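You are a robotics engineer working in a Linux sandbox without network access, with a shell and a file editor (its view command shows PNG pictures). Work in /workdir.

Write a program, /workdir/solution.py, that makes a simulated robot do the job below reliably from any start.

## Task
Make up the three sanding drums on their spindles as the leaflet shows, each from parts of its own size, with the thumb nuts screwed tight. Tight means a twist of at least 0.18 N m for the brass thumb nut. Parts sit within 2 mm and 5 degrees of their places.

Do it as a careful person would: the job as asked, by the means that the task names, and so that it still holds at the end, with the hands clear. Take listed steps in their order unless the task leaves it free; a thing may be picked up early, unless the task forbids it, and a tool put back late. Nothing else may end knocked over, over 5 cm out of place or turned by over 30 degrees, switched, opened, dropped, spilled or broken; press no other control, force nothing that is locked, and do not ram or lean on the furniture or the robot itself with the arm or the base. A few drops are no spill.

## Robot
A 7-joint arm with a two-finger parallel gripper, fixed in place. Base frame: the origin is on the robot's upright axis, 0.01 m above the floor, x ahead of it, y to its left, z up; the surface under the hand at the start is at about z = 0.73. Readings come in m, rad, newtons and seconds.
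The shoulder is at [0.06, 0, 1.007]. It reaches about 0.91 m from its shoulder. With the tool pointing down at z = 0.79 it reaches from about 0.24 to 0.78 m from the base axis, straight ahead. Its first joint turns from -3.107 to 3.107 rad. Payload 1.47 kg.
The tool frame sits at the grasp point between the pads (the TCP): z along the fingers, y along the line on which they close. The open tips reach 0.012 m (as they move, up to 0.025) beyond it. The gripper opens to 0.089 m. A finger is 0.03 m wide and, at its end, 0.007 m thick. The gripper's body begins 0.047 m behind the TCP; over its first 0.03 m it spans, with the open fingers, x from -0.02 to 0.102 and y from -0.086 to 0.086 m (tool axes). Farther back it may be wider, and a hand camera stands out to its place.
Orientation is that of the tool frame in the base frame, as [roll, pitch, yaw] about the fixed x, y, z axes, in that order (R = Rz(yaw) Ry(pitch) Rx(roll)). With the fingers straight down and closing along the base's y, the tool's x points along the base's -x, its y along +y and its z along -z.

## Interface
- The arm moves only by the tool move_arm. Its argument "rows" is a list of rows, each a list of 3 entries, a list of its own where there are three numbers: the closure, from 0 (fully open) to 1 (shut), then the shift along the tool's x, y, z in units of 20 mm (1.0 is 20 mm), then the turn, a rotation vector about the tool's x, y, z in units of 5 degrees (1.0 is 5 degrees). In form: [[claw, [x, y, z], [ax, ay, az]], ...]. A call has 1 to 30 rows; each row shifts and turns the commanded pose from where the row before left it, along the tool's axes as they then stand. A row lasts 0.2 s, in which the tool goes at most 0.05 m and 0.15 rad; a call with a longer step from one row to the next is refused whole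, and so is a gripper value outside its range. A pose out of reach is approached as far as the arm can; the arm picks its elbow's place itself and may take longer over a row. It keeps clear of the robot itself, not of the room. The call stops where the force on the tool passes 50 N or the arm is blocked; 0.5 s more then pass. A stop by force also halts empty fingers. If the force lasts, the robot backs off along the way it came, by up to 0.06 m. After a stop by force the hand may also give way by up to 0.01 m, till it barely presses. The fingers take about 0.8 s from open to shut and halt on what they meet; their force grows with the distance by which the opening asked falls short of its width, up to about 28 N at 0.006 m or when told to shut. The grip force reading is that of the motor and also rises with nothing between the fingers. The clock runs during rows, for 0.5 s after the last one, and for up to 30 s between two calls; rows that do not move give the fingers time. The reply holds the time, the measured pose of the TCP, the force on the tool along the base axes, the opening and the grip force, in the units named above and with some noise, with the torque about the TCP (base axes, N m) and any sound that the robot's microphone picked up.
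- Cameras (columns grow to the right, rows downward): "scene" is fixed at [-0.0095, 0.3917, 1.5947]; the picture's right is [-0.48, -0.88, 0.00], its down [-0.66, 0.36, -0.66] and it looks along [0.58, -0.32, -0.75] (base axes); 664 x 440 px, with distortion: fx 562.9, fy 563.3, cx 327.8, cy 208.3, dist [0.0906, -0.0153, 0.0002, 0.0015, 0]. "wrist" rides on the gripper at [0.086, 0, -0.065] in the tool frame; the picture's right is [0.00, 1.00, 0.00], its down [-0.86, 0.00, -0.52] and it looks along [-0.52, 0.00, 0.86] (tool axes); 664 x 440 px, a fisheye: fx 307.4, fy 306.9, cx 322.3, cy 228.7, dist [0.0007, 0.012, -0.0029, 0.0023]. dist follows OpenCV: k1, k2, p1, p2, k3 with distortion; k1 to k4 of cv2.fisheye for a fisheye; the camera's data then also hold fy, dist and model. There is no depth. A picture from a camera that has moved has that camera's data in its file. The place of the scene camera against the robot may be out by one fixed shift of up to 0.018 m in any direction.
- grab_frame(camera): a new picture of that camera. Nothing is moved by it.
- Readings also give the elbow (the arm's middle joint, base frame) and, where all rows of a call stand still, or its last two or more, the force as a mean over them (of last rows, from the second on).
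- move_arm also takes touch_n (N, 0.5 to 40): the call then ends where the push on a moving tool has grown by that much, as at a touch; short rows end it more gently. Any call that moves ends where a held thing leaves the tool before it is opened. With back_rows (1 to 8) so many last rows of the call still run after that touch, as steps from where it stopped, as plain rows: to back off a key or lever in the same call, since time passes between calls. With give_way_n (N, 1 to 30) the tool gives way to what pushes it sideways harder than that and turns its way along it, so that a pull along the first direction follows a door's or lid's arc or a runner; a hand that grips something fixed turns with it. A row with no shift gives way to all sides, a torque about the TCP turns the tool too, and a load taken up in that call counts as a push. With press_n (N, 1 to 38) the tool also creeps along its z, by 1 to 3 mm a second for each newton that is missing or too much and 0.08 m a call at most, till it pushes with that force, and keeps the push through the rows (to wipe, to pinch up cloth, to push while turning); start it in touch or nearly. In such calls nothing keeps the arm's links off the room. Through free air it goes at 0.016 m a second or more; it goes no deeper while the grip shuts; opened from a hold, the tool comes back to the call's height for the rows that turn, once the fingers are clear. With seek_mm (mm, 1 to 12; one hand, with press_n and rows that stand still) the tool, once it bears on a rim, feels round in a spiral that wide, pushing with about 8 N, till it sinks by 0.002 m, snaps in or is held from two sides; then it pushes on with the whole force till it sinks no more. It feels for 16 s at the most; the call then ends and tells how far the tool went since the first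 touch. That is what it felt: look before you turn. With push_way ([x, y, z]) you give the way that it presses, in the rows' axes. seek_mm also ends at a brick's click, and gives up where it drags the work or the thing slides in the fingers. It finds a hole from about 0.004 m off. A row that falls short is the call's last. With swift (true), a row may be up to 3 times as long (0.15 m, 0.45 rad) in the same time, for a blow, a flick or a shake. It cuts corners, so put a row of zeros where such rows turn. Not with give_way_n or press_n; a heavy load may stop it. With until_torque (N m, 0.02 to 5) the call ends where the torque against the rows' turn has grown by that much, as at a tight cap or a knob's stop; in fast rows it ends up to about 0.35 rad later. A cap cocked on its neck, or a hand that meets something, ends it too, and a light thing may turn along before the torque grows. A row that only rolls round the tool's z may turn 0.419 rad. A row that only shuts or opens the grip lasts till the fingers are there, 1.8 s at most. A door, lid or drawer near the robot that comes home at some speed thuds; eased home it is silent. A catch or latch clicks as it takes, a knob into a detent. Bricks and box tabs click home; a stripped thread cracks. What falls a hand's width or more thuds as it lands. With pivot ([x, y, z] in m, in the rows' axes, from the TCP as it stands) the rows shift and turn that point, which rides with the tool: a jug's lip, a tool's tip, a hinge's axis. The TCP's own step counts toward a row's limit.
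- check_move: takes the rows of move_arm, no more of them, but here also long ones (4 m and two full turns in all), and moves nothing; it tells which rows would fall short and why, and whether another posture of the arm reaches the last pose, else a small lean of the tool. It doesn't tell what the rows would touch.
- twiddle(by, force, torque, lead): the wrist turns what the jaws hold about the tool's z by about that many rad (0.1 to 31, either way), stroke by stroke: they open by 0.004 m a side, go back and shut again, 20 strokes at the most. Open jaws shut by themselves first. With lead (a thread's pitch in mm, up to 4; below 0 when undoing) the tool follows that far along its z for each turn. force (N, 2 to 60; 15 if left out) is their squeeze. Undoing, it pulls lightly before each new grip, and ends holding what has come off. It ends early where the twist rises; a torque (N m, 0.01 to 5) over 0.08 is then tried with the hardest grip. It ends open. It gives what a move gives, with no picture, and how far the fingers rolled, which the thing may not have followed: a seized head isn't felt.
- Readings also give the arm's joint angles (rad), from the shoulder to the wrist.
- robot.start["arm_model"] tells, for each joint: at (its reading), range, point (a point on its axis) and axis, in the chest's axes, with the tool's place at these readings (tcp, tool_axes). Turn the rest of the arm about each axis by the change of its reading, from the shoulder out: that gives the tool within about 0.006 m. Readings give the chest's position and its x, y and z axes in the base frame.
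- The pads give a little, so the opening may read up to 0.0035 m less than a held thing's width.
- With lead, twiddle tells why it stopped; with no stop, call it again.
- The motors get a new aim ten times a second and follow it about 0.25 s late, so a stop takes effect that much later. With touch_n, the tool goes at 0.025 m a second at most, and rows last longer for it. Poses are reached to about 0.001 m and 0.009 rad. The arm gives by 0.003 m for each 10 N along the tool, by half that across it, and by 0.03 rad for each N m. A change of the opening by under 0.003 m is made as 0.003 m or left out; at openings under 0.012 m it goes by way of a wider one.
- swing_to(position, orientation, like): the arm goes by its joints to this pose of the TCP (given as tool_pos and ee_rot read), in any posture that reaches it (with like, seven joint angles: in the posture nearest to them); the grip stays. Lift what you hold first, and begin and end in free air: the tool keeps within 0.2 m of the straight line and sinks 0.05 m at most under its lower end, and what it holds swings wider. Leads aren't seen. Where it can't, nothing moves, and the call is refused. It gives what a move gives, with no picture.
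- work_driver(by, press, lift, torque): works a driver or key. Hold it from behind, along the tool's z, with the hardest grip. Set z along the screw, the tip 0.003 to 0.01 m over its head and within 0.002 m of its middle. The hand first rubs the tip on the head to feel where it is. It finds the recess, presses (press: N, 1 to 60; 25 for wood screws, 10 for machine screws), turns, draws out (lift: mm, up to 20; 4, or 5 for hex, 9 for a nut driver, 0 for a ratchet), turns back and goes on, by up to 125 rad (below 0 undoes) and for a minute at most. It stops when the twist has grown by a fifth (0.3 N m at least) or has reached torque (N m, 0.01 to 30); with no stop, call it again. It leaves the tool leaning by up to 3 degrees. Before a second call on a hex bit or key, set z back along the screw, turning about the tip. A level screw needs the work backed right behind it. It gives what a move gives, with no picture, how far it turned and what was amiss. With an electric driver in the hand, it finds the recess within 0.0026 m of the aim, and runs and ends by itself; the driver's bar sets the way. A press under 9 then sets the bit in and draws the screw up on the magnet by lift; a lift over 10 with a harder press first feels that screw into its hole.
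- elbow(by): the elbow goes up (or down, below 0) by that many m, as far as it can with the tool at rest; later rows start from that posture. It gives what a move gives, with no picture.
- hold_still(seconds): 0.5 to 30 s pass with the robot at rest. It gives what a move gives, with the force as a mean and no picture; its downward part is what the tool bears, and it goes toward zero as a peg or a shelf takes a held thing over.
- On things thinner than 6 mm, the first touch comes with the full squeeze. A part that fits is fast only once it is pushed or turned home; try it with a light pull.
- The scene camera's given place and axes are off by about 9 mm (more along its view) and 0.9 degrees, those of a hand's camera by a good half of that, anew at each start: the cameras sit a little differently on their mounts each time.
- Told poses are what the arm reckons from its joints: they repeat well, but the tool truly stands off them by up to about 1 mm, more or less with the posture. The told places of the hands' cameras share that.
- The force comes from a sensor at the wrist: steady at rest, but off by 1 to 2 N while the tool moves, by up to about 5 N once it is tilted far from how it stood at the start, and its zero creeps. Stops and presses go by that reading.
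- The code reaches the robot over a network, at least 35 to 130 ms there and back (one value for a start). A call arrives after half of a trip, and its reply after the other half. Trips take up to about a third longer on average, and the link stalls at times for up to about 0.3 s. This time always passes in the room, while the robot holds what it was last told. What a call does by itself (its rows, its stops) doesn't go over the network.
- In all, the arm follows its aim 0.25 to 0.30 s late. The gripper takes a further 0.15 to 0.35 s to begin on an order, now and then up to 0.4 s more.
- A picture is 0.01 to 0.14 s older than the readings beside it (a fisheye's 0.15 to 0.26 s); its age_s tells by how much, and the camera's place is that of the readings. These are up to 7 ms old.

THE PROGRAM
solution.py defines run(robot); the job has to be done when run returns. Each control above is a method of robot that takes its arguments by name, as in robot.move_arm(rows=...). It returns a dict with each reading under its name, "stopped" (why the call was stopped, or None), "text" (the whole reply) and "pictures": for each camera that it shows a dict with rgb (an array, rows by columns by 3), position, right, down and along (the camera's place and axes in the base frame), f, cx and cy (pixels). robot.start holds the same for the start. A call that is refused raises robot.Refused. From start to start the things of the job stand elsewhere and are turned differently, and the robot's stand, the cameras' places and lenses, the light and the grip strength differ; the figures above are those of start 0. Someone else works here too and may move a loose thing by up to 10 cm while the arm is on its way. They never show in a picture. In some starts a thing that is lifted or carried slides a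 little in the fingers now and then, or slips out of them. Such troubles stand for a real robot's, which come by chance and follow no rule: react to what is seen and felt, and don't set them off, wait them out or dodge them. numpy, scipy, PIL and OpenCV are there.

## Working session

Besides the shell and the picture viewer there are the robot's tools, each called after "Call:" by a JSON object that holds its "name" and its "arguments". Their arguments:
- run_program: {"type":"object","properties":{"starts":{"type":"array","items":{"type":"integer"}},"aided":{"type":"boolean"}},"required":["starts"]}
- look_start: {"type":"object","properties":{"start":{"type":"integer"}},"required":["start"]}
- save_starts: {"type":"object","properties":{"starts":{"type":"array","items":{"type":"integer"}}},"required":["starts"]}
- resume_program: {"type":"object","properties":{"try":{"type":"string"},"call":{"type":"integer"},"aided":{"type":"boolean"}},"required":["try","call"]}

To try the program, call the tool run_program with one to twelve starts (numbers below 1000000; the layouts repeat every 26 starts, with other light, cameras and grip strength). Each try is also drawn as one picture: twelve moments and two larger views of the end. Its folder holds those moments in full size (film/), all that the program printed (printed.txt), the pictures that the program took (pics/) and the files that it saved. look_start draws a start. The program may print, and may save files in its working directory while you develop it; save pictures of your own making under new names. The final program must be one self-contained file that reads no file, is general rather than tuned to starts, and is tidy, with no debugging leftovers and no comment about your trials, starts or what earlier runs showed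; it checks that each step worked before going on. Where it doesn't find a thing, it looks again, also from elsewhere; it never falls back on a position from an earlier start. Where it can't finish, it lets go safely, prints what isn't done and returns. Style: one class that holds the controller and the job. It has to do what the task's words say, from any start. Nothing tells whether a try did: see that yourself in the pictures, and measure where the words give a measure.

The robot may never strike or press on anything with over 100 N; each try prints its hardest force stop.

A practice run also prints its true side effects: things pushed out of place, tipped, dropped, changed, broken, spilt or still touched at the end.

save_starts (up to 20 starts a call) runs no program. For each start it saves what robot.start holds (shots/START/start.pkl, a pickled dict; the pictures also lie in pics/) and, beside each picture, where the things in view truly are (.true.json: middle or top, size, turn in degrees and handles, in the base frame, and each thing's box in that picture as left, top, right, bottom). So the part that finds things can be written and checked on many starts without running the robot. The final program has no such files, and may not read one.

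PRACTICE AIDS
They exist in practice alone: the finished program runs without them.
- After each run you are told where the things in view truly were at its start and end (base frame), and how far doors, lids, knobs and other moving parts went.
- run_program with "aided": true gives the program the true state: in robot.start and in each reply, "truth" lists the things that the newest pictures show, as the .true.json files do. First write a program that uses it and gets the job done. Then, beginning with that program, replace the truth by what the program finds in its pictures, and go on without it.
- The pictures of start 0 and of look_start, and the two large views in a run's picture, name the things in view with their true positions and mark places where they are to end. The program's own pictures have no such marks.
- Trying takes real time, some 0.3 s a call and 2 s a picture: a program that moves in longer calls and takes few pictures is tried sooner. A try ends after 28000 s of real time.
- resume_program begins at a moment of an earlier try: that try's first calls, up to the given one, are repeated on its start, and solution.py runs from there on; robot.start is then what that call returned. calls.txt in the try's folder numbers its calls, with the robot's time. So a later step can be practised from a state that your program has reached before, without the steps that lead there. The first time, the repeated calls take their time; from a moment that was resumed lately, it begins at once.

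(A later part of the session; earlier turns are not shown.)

View /tmp/a.png

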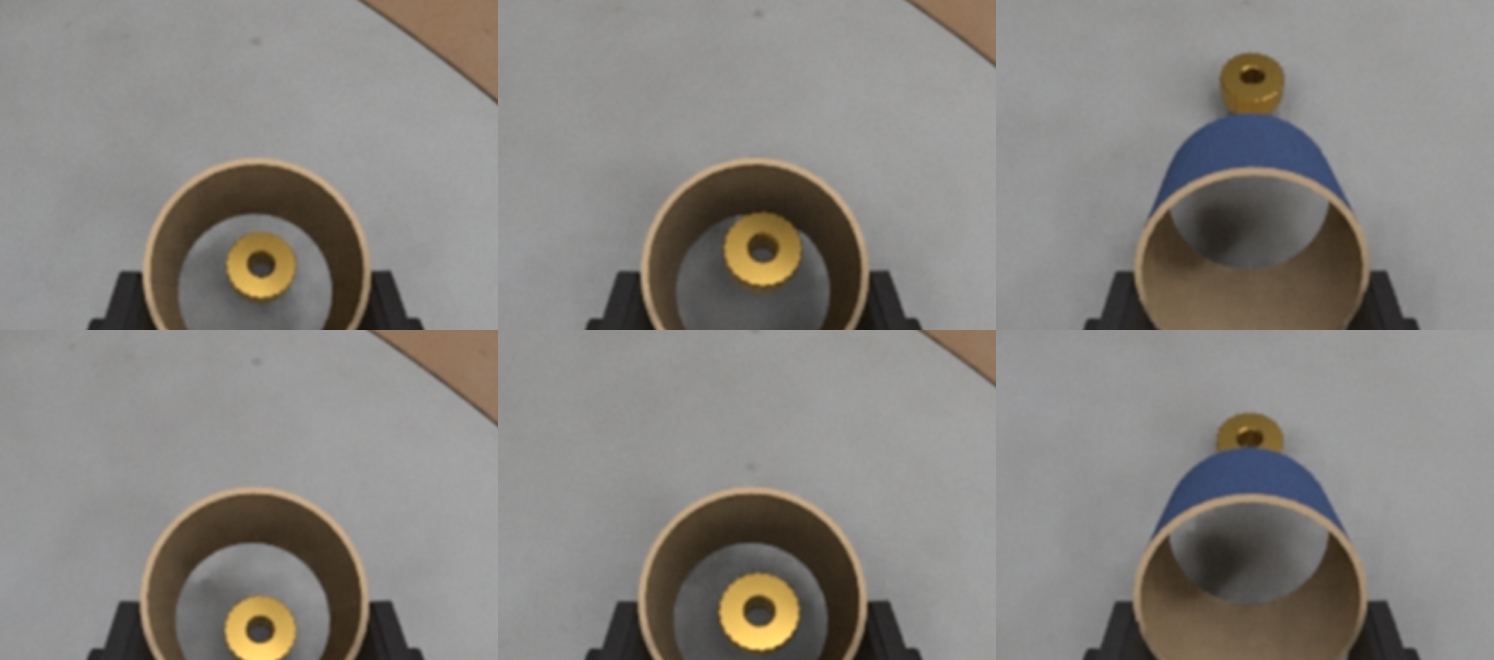

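```bash
cd /workdir && wc -l src/*.py && cat src/g_job.py
```

```text
   47 src/a_geom.py
   60 src/a_geom2.py
  125 src/b_vision.py
  106 src/c_board.py
   37 src/d_like.py
  201 src/e_parts.py
  282 src/f_scene.py
  519 src/g_job.py
 1377 total


class DrumJob:
    """The controller of the arm and the job that it does."""

    def __init__(self, robot):
        self.robot = robot
        self.claw = 0.0
        self.mount = np.zeros(6)
        self.lens = self.board = self.table = self.cruise = self.fixtures = None
        self.clutter = np.zeros((0, 3))
        self.loose, self.fitted, self.rechecked = [], [], []
        self.held, self.twists = None, {}
        self.read(robot.start)

    # Moving

    def read(self, reply):
        self.p = np.array(reply["tool_pos"], float)
        self.axes = Rotation.from_euler("xyz", reply["ee_rot"]).as_matrix()
        self.opening, self.joints = reply["opening"], reply["joint angles"]
        return reply

    def follow(self, poses, **options):
        """Move through the poses; tells whether the arm got to the last one without a stop."""
        for k in range(0, len(poses), 28):
            rows, p, axes = [], self.p, self.axes
            for next_p, next_axes in poses[k:k + 28]:
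                swivel = Rotation.from_matrix(axes.T @ next_axes).as_rotvec(degrees=True)
                rows.append([self.claw, (axes.T @ (next_p - p) / 0.02).tolist(), (swivel / 5).tolist()])
                p, axes = next_p, next_axes
            reply = self.read(self.robot.move_arm(rows=rows + [[self.claw] + STILL] * 2, **options))
            if reply["stopped"] or np.linalg.norm(self.p - p) > 0.012 or np.trace(axes.T @ self.axes) < 2.99:
                return False
        return True

    def slide(self, p, axes=None, step=0.02, **options):
        """Move in a straight line."""
        swivel = np.zeros(3) if axes is None else Rotation.from_matrix(axes @ self.axes.T).as_rotvec()
        n = max(round(np.linalg.norm(p - self.p) / step), int(np.linalg.norm(swivel) / 0.12) + 1)
        return self.follow([(self.p + (p - self.p) * t, turn(swivel * t) @ self.axes)
                            for t in np.arange(1, n + 1) / n], **options)

    def lower(self, p, axes, stages=(0.004, 0.0)):
        """Go down in stages that each mend the last one's error; ends at a touch."""
        return all(self.slide(p + rest * UP, axes, step=0.005, touch_n=5) for rest in stages)

    def rise(self):
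        if self.p[2] > self.cruise - 0.005:
            return True
        top = above(self.p, self.axes, self.cruise)
        return self.slide(self.p + min(0.012, top[2] - self.p[2]) * UP, step=0.006) and self.slide(top)

    def swing(self, p, axes):
        """Go to a pose by the joints, and end with the elbow up."""
        with suppress(self.robot.Refused):
            self.read(self.robot.swing_to(
                position=p.tolist(), orientation=Rotation.from_matrix(axes).as_euler("xyz").tolist(),
                like=[float(bearing(p)), -0.3, 0.0, 2.0, 0.0, 1.0, 0.0]))

    def right_elbow(self):
        """Bring the elbow back up if it has locked straight or drifted aside."""
        if self.joints[3] < 0.4:
            self.swing(polar(bearing(self.p), radius(self.p) - 0.06, self.p[2] + 0.04), self.axes)
        if abs(self.joints[2]) > (0.9 if self.held else 0.45):
            with suppress(self.robot.Refused):
                self.read(self.robot.elbow(by=0.2))

    def travel(self, p, axes, lane=1.0):
        """Swing over to a pose, no farther out than `lane` on the way."""
        self.right_elbow()
        stops = [(self.p, self.axes)]
        if abs(bearing(p) - bearing(self.p)) > 0.02 or np.trace(axes.T @ self.axes) < 2.99:
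            stops += [(polar(bearing(q), lane, q[2]), a) for q, a in (stops[0], (p, axes)) if radius(q) > lane]
        stops.append((p, axes))
        return all(self.follow(arc(*leg, 0.02 if self.held else 0.028)) for leg in zip(stops, stops[1:]))

    def go_over(self, p, axes, behind=0.09):
        """Rise and go to the cruising height over a pose, keeping in front of the leaflet."""
        return self.rise() and self.travel(above(p, axes, self.cruise), axes, radius(self.board) + behind)

    def grip(self, opening):
        self.claw = float(np.clip(1 - opening / FULL_OPENING, 0, 1))
        self.read(self.robot.move_arm(rows=[[self.claw] + STILL] * 2))

    def release(self):
        self.grip(self.held.width + 0.012)
        self.held = None

    # Looking

    def look(self):
        self.read(self.robot.hold_still(seconds=0.5))
        picture = self.robot.grab_frame(camera="wrist")["pictures"]["wrist"]
        view = make_view(picture, self.p, self.axes, self.opening, self.mount, 20)
        if self.lens:
            self.correct(view)
        return view

    def correct(self, view):
        """Give a picture the calibrated camera pose and the tool pose that goes with it."""
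        view.tool_axes = view.told_axes @ self.lens.axes.T
        view.tool_p = view.told_p - view.tool_axes @ self.lens.p
        aim_view(view, self.mount)
        mask_hand(view, 1)

    def look_from(self, angle, r, z=1.05):
        lane = 1.0 if self.board is None or self.p[2] > 1.0 else radius(self.board) + 0.14
        self.travel(polar(angle, r, z), attitude(angle, 0.35), lane)
        return self.look()

    def find_board(self):
        self.swing(polar(bearing(self.p), 0.45, 1.12), attitude(bearing(self.p), 0.35))
        for angle in (-0.15, -0.85, 0.55, -1.5, 1.2):
            score, pose = spot_board(self.look_from(angle, 0.5, 1.12), 0.762)
            if score > 0.55 and radius(pose) < 0.72:
                view = self.look_from(bearing(pose), radius(pose))
                score, pose = spot_board(view, 0.762)
                if score > 0.65:
                    return view, pose
        raise RuntimeError("the board with the spindles was not found")

    def survey(self, middle):
        return [self.look_from(middle + angle, r) for angle, r in (
            (-0.25, 0.42), (-0.75, 0.42), (-0.62, 0.66), (-0.32, 0.66), (0.0, 0.64),
            (0.32, 0.66), (0.62, 0.66), (0.75, 0.42), (0.25, 0.42))]

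    def look_around(self, place):
        """Four pictures from close by."""
        far = np.clip(radius(place) + 0.02, 0.44, min(0.70, radius(self.board) + 0.13))
        return [self.look_from(bearing(place) + aside / far, far - back, self.table + 0.2)
                for aside, back in ((-0.08, 0.14), (-0.08, 0.0), (0.08, 0.0), (0.08, 0.14))]

    def measure_board(self):
        """Find the board and calibrate the hand's camera on it; gives pictures of the whole bench."""
        for _ in range(3):
            view, pose = self.find_board()
            views = [view] + self.survey(bearing(pose))
            for side in (-2.6, -1.6, -0.8, 0.0, 0.8, 1.6, 2.6):
                self.travel(pose[:3] + 0.135 * UP, attitude(bearing(pose) + side))
                views.append(self.look())
            pose, mount, agreement = calibrate(views, pose)
            if agreement > 0.58:
                break
        else:
            raise RuntimeError("the board could not be measured")
        self.board, self.mount, self.cruise = pose, mount, pose[2] + 0.138
        self.lens = Record(
            p=np.mean([(v.told_p - v.tool_p) @ v.tool_axes for v in views], 0),
            axes=Rotation.from_matrix([v.tool_axes.T @ v.told_axes for v in views]).mean().as_matrix())
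        self.feel_board()
        self.table = self.board[2] - BOARD_HEIGHT
        for view in views:
            self.correct(view)
        return views

    def feel_board(self):
        """Touch the board lightly between two spindles, since pictures tell its height least well."""
        self.grip(0.02)
        p, axes = self.on_board(np.mean(SPINDLE_X[:2]), 0, tip_reach(self.opening)), attitude(self.board[3] + np.pi)
        if self.go_over(p, axes) and self.lower(p, axes, [0.008]):
            arrived = [self.slide(p - 0.008 * UP, axes, step=0.0022, touch_n=3) for _ in range(2)]
            if not any(arrived):
                self.board[2] += self.p[2] - p[2]
                self.mount[:3] -= (self.p[2] - p[2]) * self.lens.axes[2]
        self.rise()

    def map_bench(self):
        """Find the board, the parts, and all else that stands around them."""
        views = self.measure_board()
        rail, leaflet = (find(views, np.append(self.on_board(0, y, -BOARD_HEIGHT), self.board[3]))
                         for find, y in ((find_rail, 0.10), (find_leaflet, 0.19)))
        self.fixtures = [board_points(self.board), rail_points(rail), leaflet_points(leaflet)]
        for kind in STEPS:
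            on_table, on_rail = self.resting_places(kind, self.board[:3], 0.56)[:2]
            matches = self.candidates(views, kind, [on_rail if kind.name == "washer" else on_table], [UP[None]])
            self.loose.append(matches[0] if matches else Record(kind=kind, centre=self.board[:3], axis=UP, score=0))
        for part in self.loose:
            if part.score < SURE:
                self.search(part)
        self.clutter = clutter_points(views, self.board, self.fixtures + [part_points(part) for part in self.loose])

    def on_board(self, x, y, z):
        origin, axes = board_frame(self.board)
        return origin + axes @ [x, y, z]

    def from_board(self, p):
        origin, axes = board_frame(self.board)
        return (p - origin) @ axes

    def floor_under(self, part):
        raised = part.centre[2] - middle_height(part.kind, part.axis) > self.board[2] - 0.004
        return self.board[2] if raised else self.table

    def seat_of(self, kind):
        return self.on_board(kind.spindle, 0, kind.seat + kind.collar + kind.h / 2)

    def known_besides(self, *kinds):
        return [part for part in self.loose + self.fitted
                if part.score >= SURE and not any(part.kind is kind for kind in kinds)]

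    def obstacles(self, part, *ignored):
        parts = self.known_besides(part.kind, *[other.kind for other in ignored])
        clutter = self.clutter if self.held else self.clutter[apart(self.clutter, part_points(part))]
        return np.concatenate(self.fixtures + [clutter] + [part_points(other) for other in parts])

    def resting_places(self, kind, middle, half):
        """Groups of spots round `middle` where a part may lie: on the table, rail, board, parts and spindles."""
        board, rail, leaflet = self.fixtures
        grid = plane_grid(middle * [1, 1, 0], half, 0.004).reshape(-1, 3)
        x, y, _ = self.from_board(grid).T
        grid = grid[(np.abs(y) < 0.38) & (level_gap(grid, leaflet) > 0.008) & ((y < 0.28) | (np.abs(x) > 0.15))]
        groups = [grid + self.table * UP,
                  grid[level_gap(grid, rail) < 0.012] + (self.table + RAIL_HEIGHT) * UP,
                  grid[level_gap(grid, board) < 0.008] + self.board[2] * UP]
        for other in self.known_besides(kind):
            on_top = level_gap(grid, other.centre[None]) < other.kind.r
            groups.append(grid[on_top] + part_points(other)[:, 2].max() * UP)
        for height in np.arange(kind.seat % THREAD_LENGTH, SPINDLE_HEIGHT, THREAD_LENGTH):
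            groups.append(np.array([self.on_board(x, 0, height) for x in SPINDLE_X]))
        return groups

    def candidates(self, views, kind, places, postures):
        """Matches for a kind of part, best first, that are not some other known part."""
        alike, matches = [other for other in self.known_besides(kind) if other.kind.stuff == kind.stuff], []
        for axes in postures:
            for spots in places:
                matches += [m for m in search_part(views, kind, spots + middle_height(kind, axes[0]) * UP, axes, 5)
                            if all(np.linalg.norm(m.centre - other.centre) > other.kind.r for other in alike)]
            if any(self.trust(m) > CERTAIN for m in matches):
                break
        return sorted(matches, key=self.trust, reverse=True)

    def trust(self, match):
        """A match counts for less if it leans, or lies where something strange stood from the first."""
        strange = np.linalg.norm((self.clutter - match.centre)[:, :2], axis=1).min(initial=1) < 0.008
        return match.score - 0.08 * leans(match.axis) - 0.2 * strange

    def search(self, part):
        """Look for a part that is not where it was thought to be: close by, then all over the bench."""
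        def matches(middle, half):
            return self.candidates(views, kind, self.resting_places(kind, middle, half), postures(kind))

        kind, places, part.score = part.kind, [part.centre], 0
        self.rise()
        self.grip(FULL_OPENING)
        for sweep, enough in ((None, 1.15 * SURE), (0.0, 1.1 * SURE), (0.12, SURE), (-0.12, 0.85 * SURE)):
            if sweep is not None:
                views = self.survey(bearing(self.board) + sweep)
                places = distinct([m.centre for m in matches(self.board[:3], 0.6)], 0.08)[:3]
            for place in places:
                views = self.look_around(place)
                best = max([settle(views, m) for m in matches(place, 0.2)[:6]] + [part], key=self.trust)
                if self.trust(best) >= enough:
                    vars(part).update(vars(best), score=max(best.score, SURE))
                    return True
        return False

    def missing_near(self, view, part):
        """The loose parts around this one that the picture should show and does not."""
        missing = []
        for other in self.loose:
            if other is not part and other.score >= SURE and np.linalg.norm(other.centre - part.centre) < 0.2:
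                (colour,), (weight,) = colour_score(view, other.kind, other.centre[None], other.axis[None])
                if weight > 0.9 and colour < 0.08 and other.kind.name != "washer":
                    missing.append(other)
        return missing

    # Taking and setting down

    def holding(self):
        return -0.0036 < self.opening - self.held.width < 0.002

    def pick(self, part, grasp):
        """From over a part, go down and take it up; tells whether it came along."""
        planned = part.centre
        gap = grasp.p[2] + lowest_tip(grasp.axes, grasp.opening)[2] - part_points(part)[:, 2].max()
        if not (self.lower(grasp.p, grasp.axes, [0.013 - gap]) and confirm(self.look(), part)):
            return False
        flat = part.centre[2] - self.floor_under(part) < 0.003  # the tips must brush the floor to catch it
        target = grasp.p + part.centre - planned - 0.0033 * flat * UP
        self.lower(target, grasp.axes, (0.007, 0.0035, 0.0))
        if np.linalg.norm(self.p - target) > 0.0035 + part.kind.h / 12 + 0.0012 * flat:
            return False
        self.grip(grasp.width - (0.005 if part.kind.name == "sleeve" else 0.008))
        view = self.look()
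        self.held = Record(part=part, width=grasp.width, axis=part.axis @ view.tool_axes,
                           centre=(part.centre - view.tool_p) @ view.tool_axes * [1, 0, 1])
        if self.holding() and self.rise() and self.holding():
            return True
        self.release()
        return False

    def free_spot(self, tilt, away_from):
        """A hand pose that lays the held part on bare table, where it can be taken in a better way."""
        kind, points = self.held.part.kind, self.obstacles(self.held.part)
        spots = block_points(self.board, spread(-0.39, 0.39, 0.015), spread(-0.21, 0.09, 0.015), [-BOARD_HEIGHT])
        room = level_gap(spots, points) - max(kind.r, kind.h / 2)
        merit = np.minimum(room, 0.045) - 0.05 * np.abs(np.linalg.norm((spots - self.p)[:, :2], axis=1) - away_from)
        for spot in spots[[k for k in np.argsort(-merit) if room[k] > 0.015 and 0.36 < radius(spots[k]) < 0.68]]:
            for swivel in (0.0, 0.5, -0.5, 1.0, -1.0, 1.5, -1.5):
                axes = attitude(bearing(spot) + swivel, tilt)
                rest = at_rest(kind, spot, axes @ self.held.axis)
                p = rest.centre - axes @ self.held.centre
                p[2] = max(p[2], self.table - lowest_tip(axes, self.opening)[2])
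                if in_reach(p, axes) and stretch(p, axes) > 0.3 and way_down(
                        points, p, axes, self.opening + 0.014, self.cruise, 0.01) > 0.01:
                    again = plan_grasp(rest, points, self.table, self.cruise, self.board[3])
                    if again and again.gap > 0.006 and (again.ready or again.lean):
                        return p, axes
        raise RuntimeError("there is no free place to set a part down")

    def set_down(self, tilt, away_from=0.0):
        part = self.held.part
        p, axes = self.free_spot(tilt, away_from)
        if self.go_over(p, axes) and self.lower(p, axes, [0.01]):
            self.slide(p - 0.012 * UP, axes, step=0.0022, touch_n=3)
        spot = np.append((self.p + self.axes @ self.held.centre)[:2], self.table)
        vars(part).update(vars(at_rest(part.kind, spot, self.axes @ self.held.axis)), score=SURE * self.holding())
        self.release()

    def fetch(self, part, failed, clearing=False, as_rake=False):
        """Tells whether the part is now held ready for its use; else it has come a step nearer to that."""
        def plan(*ignored):
            tried = [axes for place, axes in failed if np.linalg.norm(place - part.centre) < 0.005]
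            return plan_grasp(part, self.obstacles(part, *ignored), self.floor_under(part), self.cruise,
                              self.board[3], tried, as_rake)

        grasp = plan()
        if not clearing and (not grasp or grasp.gap < 0.001):
            for other in sorted(self.loose, key=lambda o: np.linalg.norm(o.centre - part.centre))[1:4]:
                freed = plan(other)
                if freed and freed.gap > 0.002:
                    return self.fetch(other, failed, clearing=True)
        if not grasp or grasp.gap < -0.004:
            raise RuntimeError(f"the hand cannot get at the {part.kind.size} {part.kind.name}")
        planned = part.centre
        arrived = self.go_over(grasp.p, grasp.axes)
        self.grip(grasp.opening)
        view = self.look()
        for other in self.missing_near(view, part):
            if not any(other is checked for checked in self.rechecked):
                self.rechecked.append(other)
                self.search(other)
                return False
        there = arrived and confirm(view, part)
        grasp.p = grasp.p + part.centre - planned
        if not (there and self.pick(part, grasp)):
            failed.append((planned, grasp.axes))
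            part.score = 0
        elif clearing or not grasp.ready:
            self.set_down(grasp.tilt + grasp.lean, 0.25 * clearing)
        if clearing and part.score < SURE:
            self.search(part)
        return self.held is not None

    def blocks(self, points, stroke, opening):
        return any(way_down(points, p, stroke.axes, opening, self.cruise, 0) < 0.005
                   for p in (stroke.start, stroke.end))

    def rake_in(self, part):
        """If a part lies beyond the fingers' reach, set the widest sleeve over it and draw it nearer."""
        sleeve, failed = max(self.loose, key=lambda other: other.kind.bore), []
        for _ in range(12):
            if not all(thing.score >= SURE or self.search(thing) for thing in (part, sleeve)):
                return
            if plan_grasp(part, np.zeros((0, 3)), self.table, self.cruise, self.board[3]):
                return
            stroke, opening = rake_stroke(part, sleeve, self.table), 2 * sleeve.kind.r
            if not stroke or self.blocks(self.obstacles(part, *self.loose), stroke, opening):
                return
            in_the_way = [other for other in self.known_besides(part.kind, sleeve.kind)
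                          if self.blocks(part_points(other), stroke, opening)]
            if in_the_way:
                self.fetch(in_the_way[0], failed, clearing=True)
            elif self.fetch(sleeve, failed, as_rake=True):
                if self.go_over(stroke.start, stroke.axes) and self.lower(stroke.start, stroke.axes, (0.05, 0.02)):
                    self.lower(stroke.start, stroke.axes)
                    self.slide(np.append(stroke.end[:2], self.p[2]), stroke.axes, step=0.004, touch_n=8)
                    part.centre, part.score = stroke.end, 0
                self.set_down(RAKE_TILT, 0.35)

    # Fitting

    def push_down(self, target, axes):
        """Lower the held part to the target; where it bears on a rim, feel for the hole."""
        firm = 5 if self.held.part.kind.name == "sleeve" else 8
        for force, seek in ((4, 0), (firm, 0), (firm, 0), (firm, 4)):
            if seek:
                self.read(self.robot.move_arm(rows=[[self.claw] + STILL] * 10, press_n=firm, seek_mm=seek))
                target = np.append(self.p[:2], target[2])
            self.slide(target, axes, step=0.0022, touch_n=force)
            if not self.holding() or self.p[2] < target[2] + 0.007:
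                return True
        return False

    def thread_on(self, kind):
        """Carry the held part to its spindle and lower it there; tells whether it is ready to be let go."""
        axes, held = self.work_attitude(), self.held
        tip = self.on_board(kind.spindle, 0, SPINDLE_HEIGHT + kind.collar + kind.h / 2)
        x, y, _ = self.from_board(self.p)
        lane = 0.09 if y > 0.04 and abs(x) < 0.2 else -0.11
        if not (self.go_over(tip - axes @ held.centre, axes, lane)
                and self.lower(tip - axes @ held.centre, axes, (0.014, 0.010))):
            return False
        held.centre, held.axis = pose_in_hand(self.look(), kind, held.centre, held.axis)
        if abs(held.axis[0]) > 0.09:
            return False
        entry = tip - axes @ held.centre
        target = entry + (kind.seat + THREAD_LENGTH * (kind.name == "nut") - SPINDLE_HEIGHT - 0.003) * UP
        target[2] = max(target[2], self.board[2] + 0.0015 + max(SPINDLE_HEIGHT - PALM_DEPTH,
                                                                kind.seat + tip_reach(self.opening)))
        self.lower(entry, axes, (0.006, 0.003))
        return self.holding() and self.push_down(target, axes)

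    def work_attitude(self):
        """At the spindles the hand stands aslant to their row, clear of the neighbours."""
        return attitude(self.board[3] + 0.75 * np.pi)

    def twirl(self, kind, by, torque):
        """Turn the nut on a spindle, then open the hand and unwind the wrist."""
        place = self.on_board(kind.spindle, 0, kind.seat + 0.0075 + tip_reach(2 * kind.r))
        self.right_elbow()
        self.lower(place, attitude(np.arctan2(self.axes[1, 0], self.axes[0, 0])), (0.007, 0.0035, 0.0))
        self.read(self.robot.twiddle(by=by, force=30, torque=torque, lead=np.sign(by) * THREAD_PITCH_MM))
        self.grip(2 * kind.r + 0.014)
        self.follow([(self.p, self.axes @ turn([0, 0, (-1.0 - self.joints[6]) * k / 28])) for k in range(1, 29)])

    def try_twist(self, kind):
        """Turn the nut on in small steps with the hardest grip; gives the greatest twist that it bore."""
        zero, twist = np.mean([self.robot.hold_still(seconds=0.5)["moment"][2] for _ in range(3)]), 0.0
        self.grip(0.0)
        for _ in range(28):
            reply = self.read(self.robot.move_arm(rows=[[self.claw, [0, 0, 0], [0, 0, 0.5]]]))
            twist = max(twist, reply["moment"][2] - zero)
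            if twist >= TWIST_ASKED:
                break
        self.grip(2 * kind.r + 0.014)
        return twist

    def tighten(self, kind):
        """Run the nut down its thread; tells whether it then bears more than the twist needed."""
        self.go_over(self.seat_of(kind), self.work_attitude())
        self.grip(2 * kind.r + 0.014)
        for _ in range(2):
            self.twirl(kind, 15.6, TWIST_ASKED)
        for margin in (0.04, 0.04, 0.02, 0.01, 0.01):
            self.twirl(kind, 15.6, TWIST_ASKED)
            self.twists[kind.size] = self.try_twist(kind)
            if self.twists[kind.size] >= TWIST_NEEDED + margin:
                return True
        return False

    def check_place(self, part, height=0.0):
        """Look from over the spindle, from one side or another, whether the part is that high over its seat."""
        place = self.seat_of(part.kind) + height * UP
        for swivel in (0.0, -np.pi / 2):
            self.go_over(place, turn([0, 0, swivel]) @ self.work_attitude())
            seen = Record(kind=part.kind, centre=place, axis=UP)
            there = confirm(self.look(), seen) and np.linalg.norm(seen.centre - place) < 0.0022
            part.centre, part.axis, part.score = place, UP, SURE * there
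            if there:
                return

    def fit(self, part):
        """Bring one part to its place, starting over from wherever a failed attempt leaves it."""
        kind, failed, self.rechecked = part.kind, [], []
        nut, tight = kind.name == "nut", False
        for _ in range(20):
            if part.score < SURE and not self.search(part):
                raise RuntimeError(f"the {kind.size} {kind.name} was not found")
            *aside, height = part.centre - self.seat_of(kind)
            threaded = np.hypot(*aside) < 0.0025 and part.axis[2] > 0.99
            if threaded and height < 0.002 and (tight or not nut):
                self.loose = [other for other in self.loose if other is not part]
                self.fitted.append(part)
                return
            if threaded and nut and height < THREAD_LENGTH + 0.003:
                if tight:
                    self.twirl(kind, -12, 2 * TWIST_ASKED)
                tight = self.tighten(kind)
                self.check_place(part)
            elif self.fetch(part, failed):
                tight, arrived = False, self.thread_on(kind)
                if self.holding() and not arrived:
                    self.set_down(0.0)
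                    continue
                self.release()
                part.centre, part.score = self.p, 0
                if arrived:
                    self.check_place(part, THREAD_LENGTH * nut)
        raise RuntimeError(f"the {kind.size} {kind.name} could not be fitted")

    def stand_clear(self):
        """Put down whatever is still held, and draw the hand back from the work."""
        if self.held:
            self.slide(np.append(self.p[:2], self.table), step=0.004, touch_n=3)
            self.release()
        if self.cruise and self.rise():
            self.travel(polar(bearing(self.p), 0.42, 1.05), attitude(bearing(self.p)), radius(self.board))

    def run(self):
        try:
            self.map_bench()
            for part in self.loose:
                self.rake_in(part)
            for part in list(self.loose):
                self.fit(part)
            twists = ", ".join(f"{size} {twist:.2f} N m" for size, twist in self.twists.items())
            print(f"All three drums are made up. Twist borne by their nuts: {twists}.")
        except (RuntimeError, ValueError, self.robot.Refused) as trouble:
            left = ", ".join(f"{kind.size} {kind.name}" for kind in STEPS[len(self.fitted):])
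            print(f"Stopped: {trouble}. Not done: {left}.")
        with suppress(self.robot.Refused):
            self.stand_clear()


def run(robot):
    DrumJob(robot).run()
```

```bash
cd /workdir && cat src/f_scene.py src/a_geom.py src/a_geom2.py
```

```text
# What stands in the way, as clouds of points

def seen_as(views, stuff, points):
    """How much points look like that stuff, as a mean over the pictures that show them."""
    total = count = 0
    for view in views:
        uv = project(view, points)
        weight = sample(view.clear, uv, cv2.INTER_NEAREST) * unit(view.p - points)[..., 2] ** 6
        total, count = total + weight * sample(likeness(view, stuff), uv), count + weight
    return total / (count + 1e-4)


def best_pose(score, pose, spans):
    """Search ever finer grids of level poses (x, y, z, yaw) round `pose` for the best score."""
    for shrink, n in ((1, 11), (0.25, 7), (0.08, 7)):
        steps = np.linspace(-shrink, shrink, n)
        grid = np.stack(np.meshgrid(steps, steps, [0], steps), -1).reshape(-1, 4) * spans
        grid[:, :3] = grid[:, :3] @ turn([0, 0, pose[3]]).T
        poses = pose + grid
        axes = Rotation.from_rotvec(poses[:, 3:] * UP).as_matrix()
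        scores = score(lambda local: poses[:, None, :3] + local @ axes.transpose(0, 2, 1))
        pose = poses[scores.argmax()]
    return pose


def find_leaflet(views, guess):
    """The pose of the middle of the leaflet's lower edge, from the outline of its white face."""
    x = np.eye(3)[0]
    outline = np.concatenate([line(-LEAFLET_HALF * x, LEAFLET_HALF * x, -LEAFLET_SLOPE, 16)] + [
        line(s * LEAFLET_HALF, s * LEAFLET_HALF + 0.12 * LEAFLET_SLOPE, s, 6) for s in (x, -x)])
    inside, outside = (np.concatenate([outline[:, 0] + s * d * outline[:, 2] for d in (0.003, 0.012)])
                       for s in (-1, 1))
    return best_pose(lambda at: (seen_as(views, "paper", at(inside)) - seen_as(views, "paper", at(outside))).mean(1),
                     guess, np.array([0.08, 0.07, 0, 0.25]))


def find_rail(views, guess):
    """The pose of the wooden rail on which the washers lie."""
    outline = rectangle(RAIL_FOOT * UP, *np.eye(3)[:2], *RAIL_HALF, 16, 5)
    inside, outside = (np.concatenate([outline[:, 0] + s * d * outline[:, 2] for d in (0.0015, 0.005)])
                       for s in (-1, 1))
    return best_pose(lambda at: -(seen_as(views, "table", at(inside)) + seen_as(views, "wood", at(outside))).mean(1),
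                     guess, np.array([0.04, 0.02, 0, 0.12]))


def spread(low, high, step):
    return np.linspace(low, high, int(np.ceil((high - low) / step)) + 1)


def block_points(pose, xs, ys, zs):
    origin, axes = board_frame(pose)
    return origin + np.stack(np.meshgrid(xs, ys, zs), -1).reshape(-1, 3) @ axes.T


def cylinder_points(centre, axis, r, h):
    u = unit(np.cross(axis, np.eye(3)[np.abs(axis).argmin()]))
    angles = spread(0, 2 * np.pi, 0.004 / r)
    return np.concatenate([circle(centre + z * axis, u, np.cross(axis, u), r, angles)[:, 0]
                           for z in spread(-h / 2, h / 2, 0.012)])


def part_points(part):
    return cylinder_points(part.centre, part.axis, part.kind.r, part.kind.h)


def leaflet_points(pose):
    """Points on the leaflet's face and on the side edges of the prop behind it."""
    origin, axes = board_frame(pose)
    top = LEAFLET_LENGTH * LEAFLET_SLOPE
    face = [t * top + [x, 0, 0] for t in np.linspace(0, 1, 31) for x in spread(-LEAFLET_HALF, LEAFLET_HALF, 0.012)]
    prop = [t * top + [s * LEAFLET_HALF, w * (1 - t) * LEAFLET_DEPTH, 0]
            for t in np.linspace(0, 1, 21) for w in np.linspace(0, 1, 15) for s in (-1, 1)]
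    return origin + np.array(face + prop) @ axes.T


def board_points(pose):
    origin, axes = board_frame(pose)
    xs, ys = (spread(-half, half, 0.006) for half in BOARD_HALF)
    spindles = [cylinder_points(origin + x * axes[:, 0] + SPINDLE_HEIGHT / 2 * UP, UP, SPINDLE_RADIUS, SPINDLE_HEIGHT)
                for x in SPINDLE_X]
    return np.concatenate([block_points(pose, xs, ys + BOARD_MIDDLE, [0.0])] + spindles)


def rail_points(pose):
    xs = spread(-RAIL_HALF[0], RAIL_HALF[0], 0.004)
    return np.concatenate([block_points(pose, xs, spread(-half, half, 0.005), [z])
                           for half, z in ((RAIL_HALF[1], RAIL_FOOT), (RIDGE_HALF, RAIL_HEIGHT))])


def level_gap(points, others):
    """For each point, how far the nearest of the others is in plan view."""
    return cKDTree(others[:, :2]).query(points[..., :2])[0]


def distinct(points, gap):
    """Those of the points that are not within `gap` of an earlier one."""
    return [p for k, p in enumerate(points) if all(np.linalg.norm(p - q) > gap for q in points[:k])]


def apart(points, thing):
    """Which points lie beyond the patch of table that a thing hides or shades."""
    return level_gap(points, thing) > 0.018 + 0.6 * min(np.ptp(thing[:, 2]), 0.05)


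def clutter_points(views, board, known):
    """Points for whatever is neither bare table nor known; big things at the back count as tall."""
    step = 0.006
    origin, axes = board_frame(board)
    local = plane_grid(-BOARD_HEIGHT * UP, 0.66, step)[:, 50:-45]
    grid = origin + local @ axes.T
    strange = np.all([seen_as(views, "table", grid) < 0.6] + [apart(grid, thing) for thing in known], 0)
    filled = ndimage.binary_closing(np.pad(strange, 4, "edge"), iterations=3)
    depth = step * ndimage.distance_transform_edt(filled)[4:-4, 4:-4]
    grid[..., 2] += 0.018 + np.clip(2 * depth - 0.024, 0, 0.2) * (local[..., 1] > 0.1)
    return grid[strange & (depth < 0.12)]


# Planning grasps and paths

def wrist_point(p, axes):
    """Where the forearm ends when the arm reaches for this tool pose."""
    flange = p - 0.247 * axes[:, 2]
    back = SHOULDER - flange
    return flange + 0.076 * unit(back - (back @ axes[:, 2]) * axes[:, 2])


def stretch(p, axes):
    return np.linalg.norm(wrist_point(p, axes) - SHOULDER)


def in_reach(p, axes):
    return 0.22 < stretch(p, axes) < 0.638 and radius(wrist_point(p, axes)) > 0.17


def above(p, axes, z):
    """The place at height z over p, drawn in as far as the arm's reach needs."""
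    for r in radius(p) - np.arange(0, 0.1, 0.003):
        if stretch(polar(bearing(p), r, z), axes) < 0.638:
            break
    return polar(bearing(p), r, z)


def clearance(points, p, axes, opening):
    """The least gap between points and the hand or forearm; the body counts as 4 mm bigger."""
    local = (points - p) @ axes
    local = local[(np.abs(local[:, :2]).max(1) < 0.13) & (local[:, 2] < 0.045)]
    boxes = hand_boxes(opening)
    beyond = np.abs(local[:, None] - boxes.mean(2)) - np.ptp(boxes, axis=2) / 2
    gaps = np.linalg.norm(np.maximum(beyond, 0), axis=2) + np.minimum(beyond.max(2), 0)
    gaps[:, 10:] -= 0.004
    wrist = wrist_point(p, axes)
    forearm = wrist + np.outer([0, 0.06, 0.12], unit(SHOULDER - wrist))
    return min(gaps.min(initial=0.02), np.linalg.norm(points[:, None] - forearm, axis=2).min(initial=1) - 0.06)


def way_down(points, p, axes, opening, z, least):
    """The clearance of the hand on its way down from height z; gives up once it is below `least`."""
    top, gap = above(p, axes, z), 1.0
    inward = [polar(bearing(top), radius(top) - back, z) for back in (0.04, 0.08, 0.12) if radius(top) - back > 0.6]
    for place in [p + t * (top - p) for t in (0, 0.25, 0.5, 0.75, 1)] + inward:
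        gap = min(gap, clearance(points, place, axes, opening))
        if gap < least:
            break
    return gap


def lowest_tip(axes, opening):
    """From the TCP to the lowest point of the finger tips."""
    return axes @ [-0.015 * np.sign(axes[2, 0].round(2)), 0, tip_reach(opening)]


def grasp_place(part, axes, width, floor):
    """The TCP that has the part's middle just inside the pads, with the tips off the floor."""
    kind, corner = part.kind, lowest_tip(axes, width)
    inside = 0.0058 if kind.name == "washer" else 0.0035 + kind.collar / 4
    drop = corner - (tip_reach(width) - inside) * axes[:, 2]
    room = max(part.centre[2] - floor - min(0.0016, kind.h / 6), 0)
    return part.centre + drop * min(1, room / -drop[2]) - corner


def grasp_choices(part, yaw):
    """Groups of (side, tilt, lean, width), the handiest first; tilting on by `lean` stands the part up."""
    kind, slant = part.kind, np.arccos(np.clip(part.axis[2], -1, 1))
    tilts = np.radians([0, 15, -15, 25, -28, 35, 43, 50, 57])
    heading = np.arctan2(part.axis[1], part.axis[0])
    round_about = yaw + np.radians(range(-90, 270, 10))
    if np.sin(slant) < 0.06:
        ways = [(side, np.pi / 2 * (slant > 1)) for side in round_about]
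    else:
        ways = [(heading, slant), (heading + np.pi, -slant)] + [(heading + np.pi, np.pi - slant)] * (not kind.collar)
    for tilt in tilts:
        yield [(side, tilt, lean, 2 * kind.r) for side, lean in ways if lean and -0.5 < tilt + lean < 1.12]
    for tilt in tilts:
        yield [(side, tilt, 0.0, 2 * kind.r) for side, _ in ways]
        if abs(part.axis[2]) < 0.25:
            yield [(heading + side, tilt, 0.0, kind.h + kind.collar) for side in (-np.pi / 2, np.pi / 2)]


def plan_grasp(part, points, floor, z, yaw, failed=(), as_rake=False):
    """The handiest grasp that keeps clear of the points, else the one with the most room.

    The hand comes down from the height z. An attitude that has failed counts as one with hardly any room.
    """
    points = points[(points[:, 2] > floor + 0.001) & (np.linalg.norm(points - part.centre, axis=1) < 0.45)]
    tall = np.ptp(part_points(part)[:, 2]) > 0.02
    shifts = [(0.008, 0, 0), (0.004, 0, 0)] + [(0.004, 0, 0.008)] * bool(part.kind.h * abs(part.axis[2]) > 0.03)
    shifts += [(0.004, way * aside, 0) for aside in (0.0025, 0.005, 0.0075, 0.01) for way in (1, -1)]
    best, groups, upright = None, grasp_choices(part, yaw), part.axis[2] > 0.998
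    if as_rake and upright:
        groups = [[(side, RAKE_TILT, 0.0, 2 * part.kind.r) for side in np.radians(range(0, 360, 10))]]
        shifts = [(0.006, RAKE_ASIDE, RAKE_HIGHER)]
    for choices in groups:
        for margin, aside, higher in shifts:
            for side, tilt, lean, width in choices:
                axes, swivel = attitude(side, tilt), abs(wrap(side - bearing(part.centre)))
                middle = grasp_place(part, axes, width, floor)
                p = middle + turn([0, 0, side]) @ [aside, 0, higher]
                if swivel > 2.7 or not (in_reach(middle, axes) and in_reach(p, axes)) or aside and tilt and not tall:
                    continue
                least = best.merit + 0.001 * swivel if best else -1
                gap = 0.0005 if any(np.trace(axes.T @ tried) > 2.85 for tried in failed) else 1.0
                if gap > least:
                    gap = min(gap, way_down(points, p, axes, width + 2 * margin, z, least))
                if gap > least:
                    gap = min(gap, clearance(points, p, axes, width) + 0.002)
                if gap > least:
                    best = Record(p=p, axes=axes, width=width, opening=width + 2 * margin, tilt=tilt, lean=lean,
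                                  gap=gap, merit=gap - 0.001 * swivel,
                                  ready=upright and (as_rake or not (tilt or aside)))
            if best and best.gap > 0.003:
                return best
    return best


def rake_stroke(part, sleeve, floor):
    """Hand axes, and the TCP at both ends of a stroke, that draw a part in inside a sleeve held at arm's length."""
    angle, kind = bearing(part.centre), sleeve.kind
    taken, axes = attitude(0, RAKE_TILT), attitude(angle, RAKE_TILT + RAKE_SWING)
    foot = -(grasp_place(at_rest(kind, np.zeros(3), UP), taken, 2 * kind.r, 0) + [RAKE_ASIDE, 0, RAKE_HIGHER]) @ taken
    p = np.append(part.centre[:2], floor + 0.001 + RAKE_SWING * kind.r) - axes @ foot
    start = above(p, axes, p[2])
    if np.linalg.norm(start - p) > kind.bore - part.kind.r:
        return None
    return Record(axes=axes, start=start, end=polar(angle, radius(start) - 0.09, p[2]))


def middle_height(kind, axis):
    """How high a part's middle is over its lowest point."""
    aslant = np.hypot(axis[0], axis[1])
    return max(kind.r * aslant + kind.h / 2 * abs(axis[2]),
               COLLAR_RADIUS * aslant + (kind.h / 2 + kind.collar) * axis[2])


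def at_rest(kind, spot, axis):
    """How a part comes to rest on a spot if it is let go there with its axis pointing so."""
    if abs(axis[2]) < 0.7:
        axis = unit(axis * [1, 1, 0])
    else:
        axis = -UP if axis[2] < 0 and kind.collar else UP
    return Record(kind=kind, centre=spot + middle_height(kind, axis) * UP, axis=axis)


def postures(kind):
    """Groups of axes, each of one slant, with which a fallen part may stand, lie or lean."""
    groups = [UP[None]] + [-UP[None]] * (kind.collar > 0)
    for slant in np.radians([90] * (kind.name != "washer") + [25, 45, 65] + [120, 150] * (kind.collar > 0)):
        headings = np.radians(range(0, 180 if slant > 1.5 and not kind.collar else 360, 15))
        groups.append(np.array([turn([0, 0, heading]) @ turn([0, slant, 0]) @ UP for heading in headings]))
    return groups


def arc(start, end, step):
    """Poses from one to another that swing round the shoulder and keep the wrist in its range."""
    a, b = (np.array([bearing(p), radius(p), p[2], wrap(np.arctan2(axes[0, 1], -axes[1, 1]) - bearing(p)),
                      np.arctan2(axes[2, 0], -axes[2, 2])]) for p, axes in (start, end))
    d = b - a
    length = np.linalg.norm([d[0] * max(a[1], b[1]), d[1], d[2]])
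    n = int(max(length / step, np.hypot(d[0] + d[3], d[4]) / 0.085)) + 1
    return [(polar(*q[:3]), attitude(q[0] + q[3], q[4]))
            for q in a + d * (0.5 - 0.5 * np.cos(np.pi * np.arange(1, n + 1) / n))[:, None]]
"""Makes up three sanding drums in the leaflet's order: flanges, rubber drums, sleeves, washers, thumb nuts.

The hand's camera is calibrated on the spindle board, and the parts are found by their colour, size and outline.
Each part is looked at before it is taken, in the hand and on its spindle, and each nut's twist is measured.
"""
from contextlib import suppress
from types import SimpleNamespace as Record

import cv2
import numpy as np
from scipy import ndimage
from scipy.spatial import cKDTree
from scipy.spatial.transform import Rotation

UP = np.array([0.0, 0.0, 1.0])
SHOULDER = np.array([0.06, 0.0, 1.007])
FULL_OPENING, PALM_DEPTH = 0.0889, 0.047
RAKE_TILT, RAKE_SWING = 0.87, 0.12  # a sleeve that serves as a rake is taken aslant, then swung out a little more
RAKE_ASIDE, RAKE_HIGHER = -0.012, 0.008  # and it is held by the pads' far corners, near its top
STILL = [[0, 0, 0], [0, 0, 0]]
SURE, CERTAIN = 1.05, 1.5  # scores of edges plus colour: a match is believed, and no better one is sought
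BATCH = 2000  # poses scored at a time, which bounds the memory needed

# The things of the job (m). The board's x runs from the small spindle to the large one, its y to the back.
BOARD_HALF, BOARD_MIDDLE, BOARD_HEIGHT = (0.1439, 0.0507), -0.0068, 0.022
LABEL_HALF, LABEL_MIDDLE = (0.1403, 0.008), -0.04515
SPINDLE_X, SPINDLE_RADIUS, SPINDLE_HEIGHT = (-0.095, -0.005, 0.090), 0.004, 0.0746
RAIL_HALF, RAIL_FOOT, RIDGE_HALF, RAIL_HEIGHT = (0.0985, 0.017), 0.004, 0.0055, 0.014
LEAFLET_HALF, LEAFLET_LENGTH, LEAFLET_DEPTH = 0.21, 0.297, 0.193
LEAFLET_SLOPE = np.array([0.0, 0.45, 0.893])
THREAD_PITCH_MM, THREAD_LENGTH, COLLAR_RADIUS = 1.25, 0.0075, 0.007
TWIST_NEEDED, TWIST_ASKED = 0.18, 0.26


def kinds(name, stuffs, radii, h, seat, bores=(0.0049,) * 3, bevel=0.0, collar=0.0):
    """The three sizes of a part: a bored cylinder whose underside ends `seat` above the board."""
    return [Record(name=name, size=size, spindle=x, stuff=stuff, r=r, h=h, seat=seat,
                   bore=bore, bevel=bevel, collar=collar)
            for size, x, stuff, r, bore in zip(("small", "medium", "large"), SPINDLE_X, stuffs, radii, bores)]


STEPS = (kinds("flange", ["green"] * 3, (0.0156, 0.0221, 0.0286), 0.009, 0.0)
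         + kinds("drum", ["rubber"] * 3, (0.0127, 0.0190, 0.0254), 0.046, 0.009, (0.0043,) * 3, bevel=0.0013)
         + kinds("sleeve", ("yellow", "red", "blue"), (0.0149, 0.0212, 0.0276), 0.045, 0.009,
                 (0.0133, 0.0196, 0.0260))
         + kinds("washer", ["steel"] * 3, (0.0103, 0.0166, 0.0230), 0.003, 0.055)
         + kinds("nut", ["yellow"] * 3, [0.0126] * 3, 0.0103, 0.058, collar=0.0047))


# Geometry of the arm and its camera

def turn(vector):
    return Rotation.from_rotvec(vector).as_matrix()


def wrap(angle):
    return (angle + np.pi) % (2 * np.pi) - np.pi


def unit(v):
    return v / (np.linalg.norm(v, axis=-1, keepdims=True) + 1e-12)


def bearing(p):
    return np.arctan2(p[1] - SHOULDER[1], p[0] - SHOULDER[0])


def radius(p):
    return np.hypot(p[1] - SHOULDER[1], p[0] - SHOULDER[0])


def polar(angle, r, z):
    return np.array([SHOULDER[0] + r * np.cos(angle), SHOULDER[1] + r * np.sin(angle), z])


def attitude(side, tilt=0.0):
    """Tool axes with the camera on the azimuth `side` and the fingers tilted that way."""
    return turn([0, 0, side]) @ turn([0, -tilt, 0]) @ np.diag([1.0, -1.0, -1.0])


def tip_reach(opening):
    """How far the finger tips, which swing on links, reach beyond the TCP."""
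    return np.sqrt(0.055 ** 2 - (0.0355 - (FULL_OPENING - opening) / 2) ** 2) - 0.0296


def aim_view(view, mount):
    """Set a picture's camera pose from the told one and the camera's error on its mount."""
    view.p = view.told_p + view.told_axes @ mount[:3]
    view.axes = view.told_axes @ turn(mount[3:])


def project(view, points):
    q = (points - view.p) @ view.axes
    r = np.hypot(q[..., 0], q[..., 1]) + 1e-12
    t = np.arctan2(r, q[..., 2])
    k, t2 = view.dist, t * t
    bent = t * (1 + t2 * (k[0] + t2 * (k[1] + t2 * (k[2] + t2 * k[3]))))
    return q[..., :2] * (bent / r)[..., None] * view.focal + view.centre


def sample(image, uv, smooth=cv2.INTER_LINEAR):
    """The image's values at pixel positions of any array shape; zero outside it."""
    flat = uv.reshape(-1, 2).astype(np.float32)
    padded = np.zeros((-(-len(flat) // 512) * 512 + 512, 2), np.float32)
    padded[:len(flat)] = flat
    out = cv2.remap(image, padded.reshape(-1, 512, 2), None, smooth)
    return out.reshape((-1,) + image.shape[2:])[:len(flat)].reshape(uv.shape[:-1] + image.shape[2:])
```

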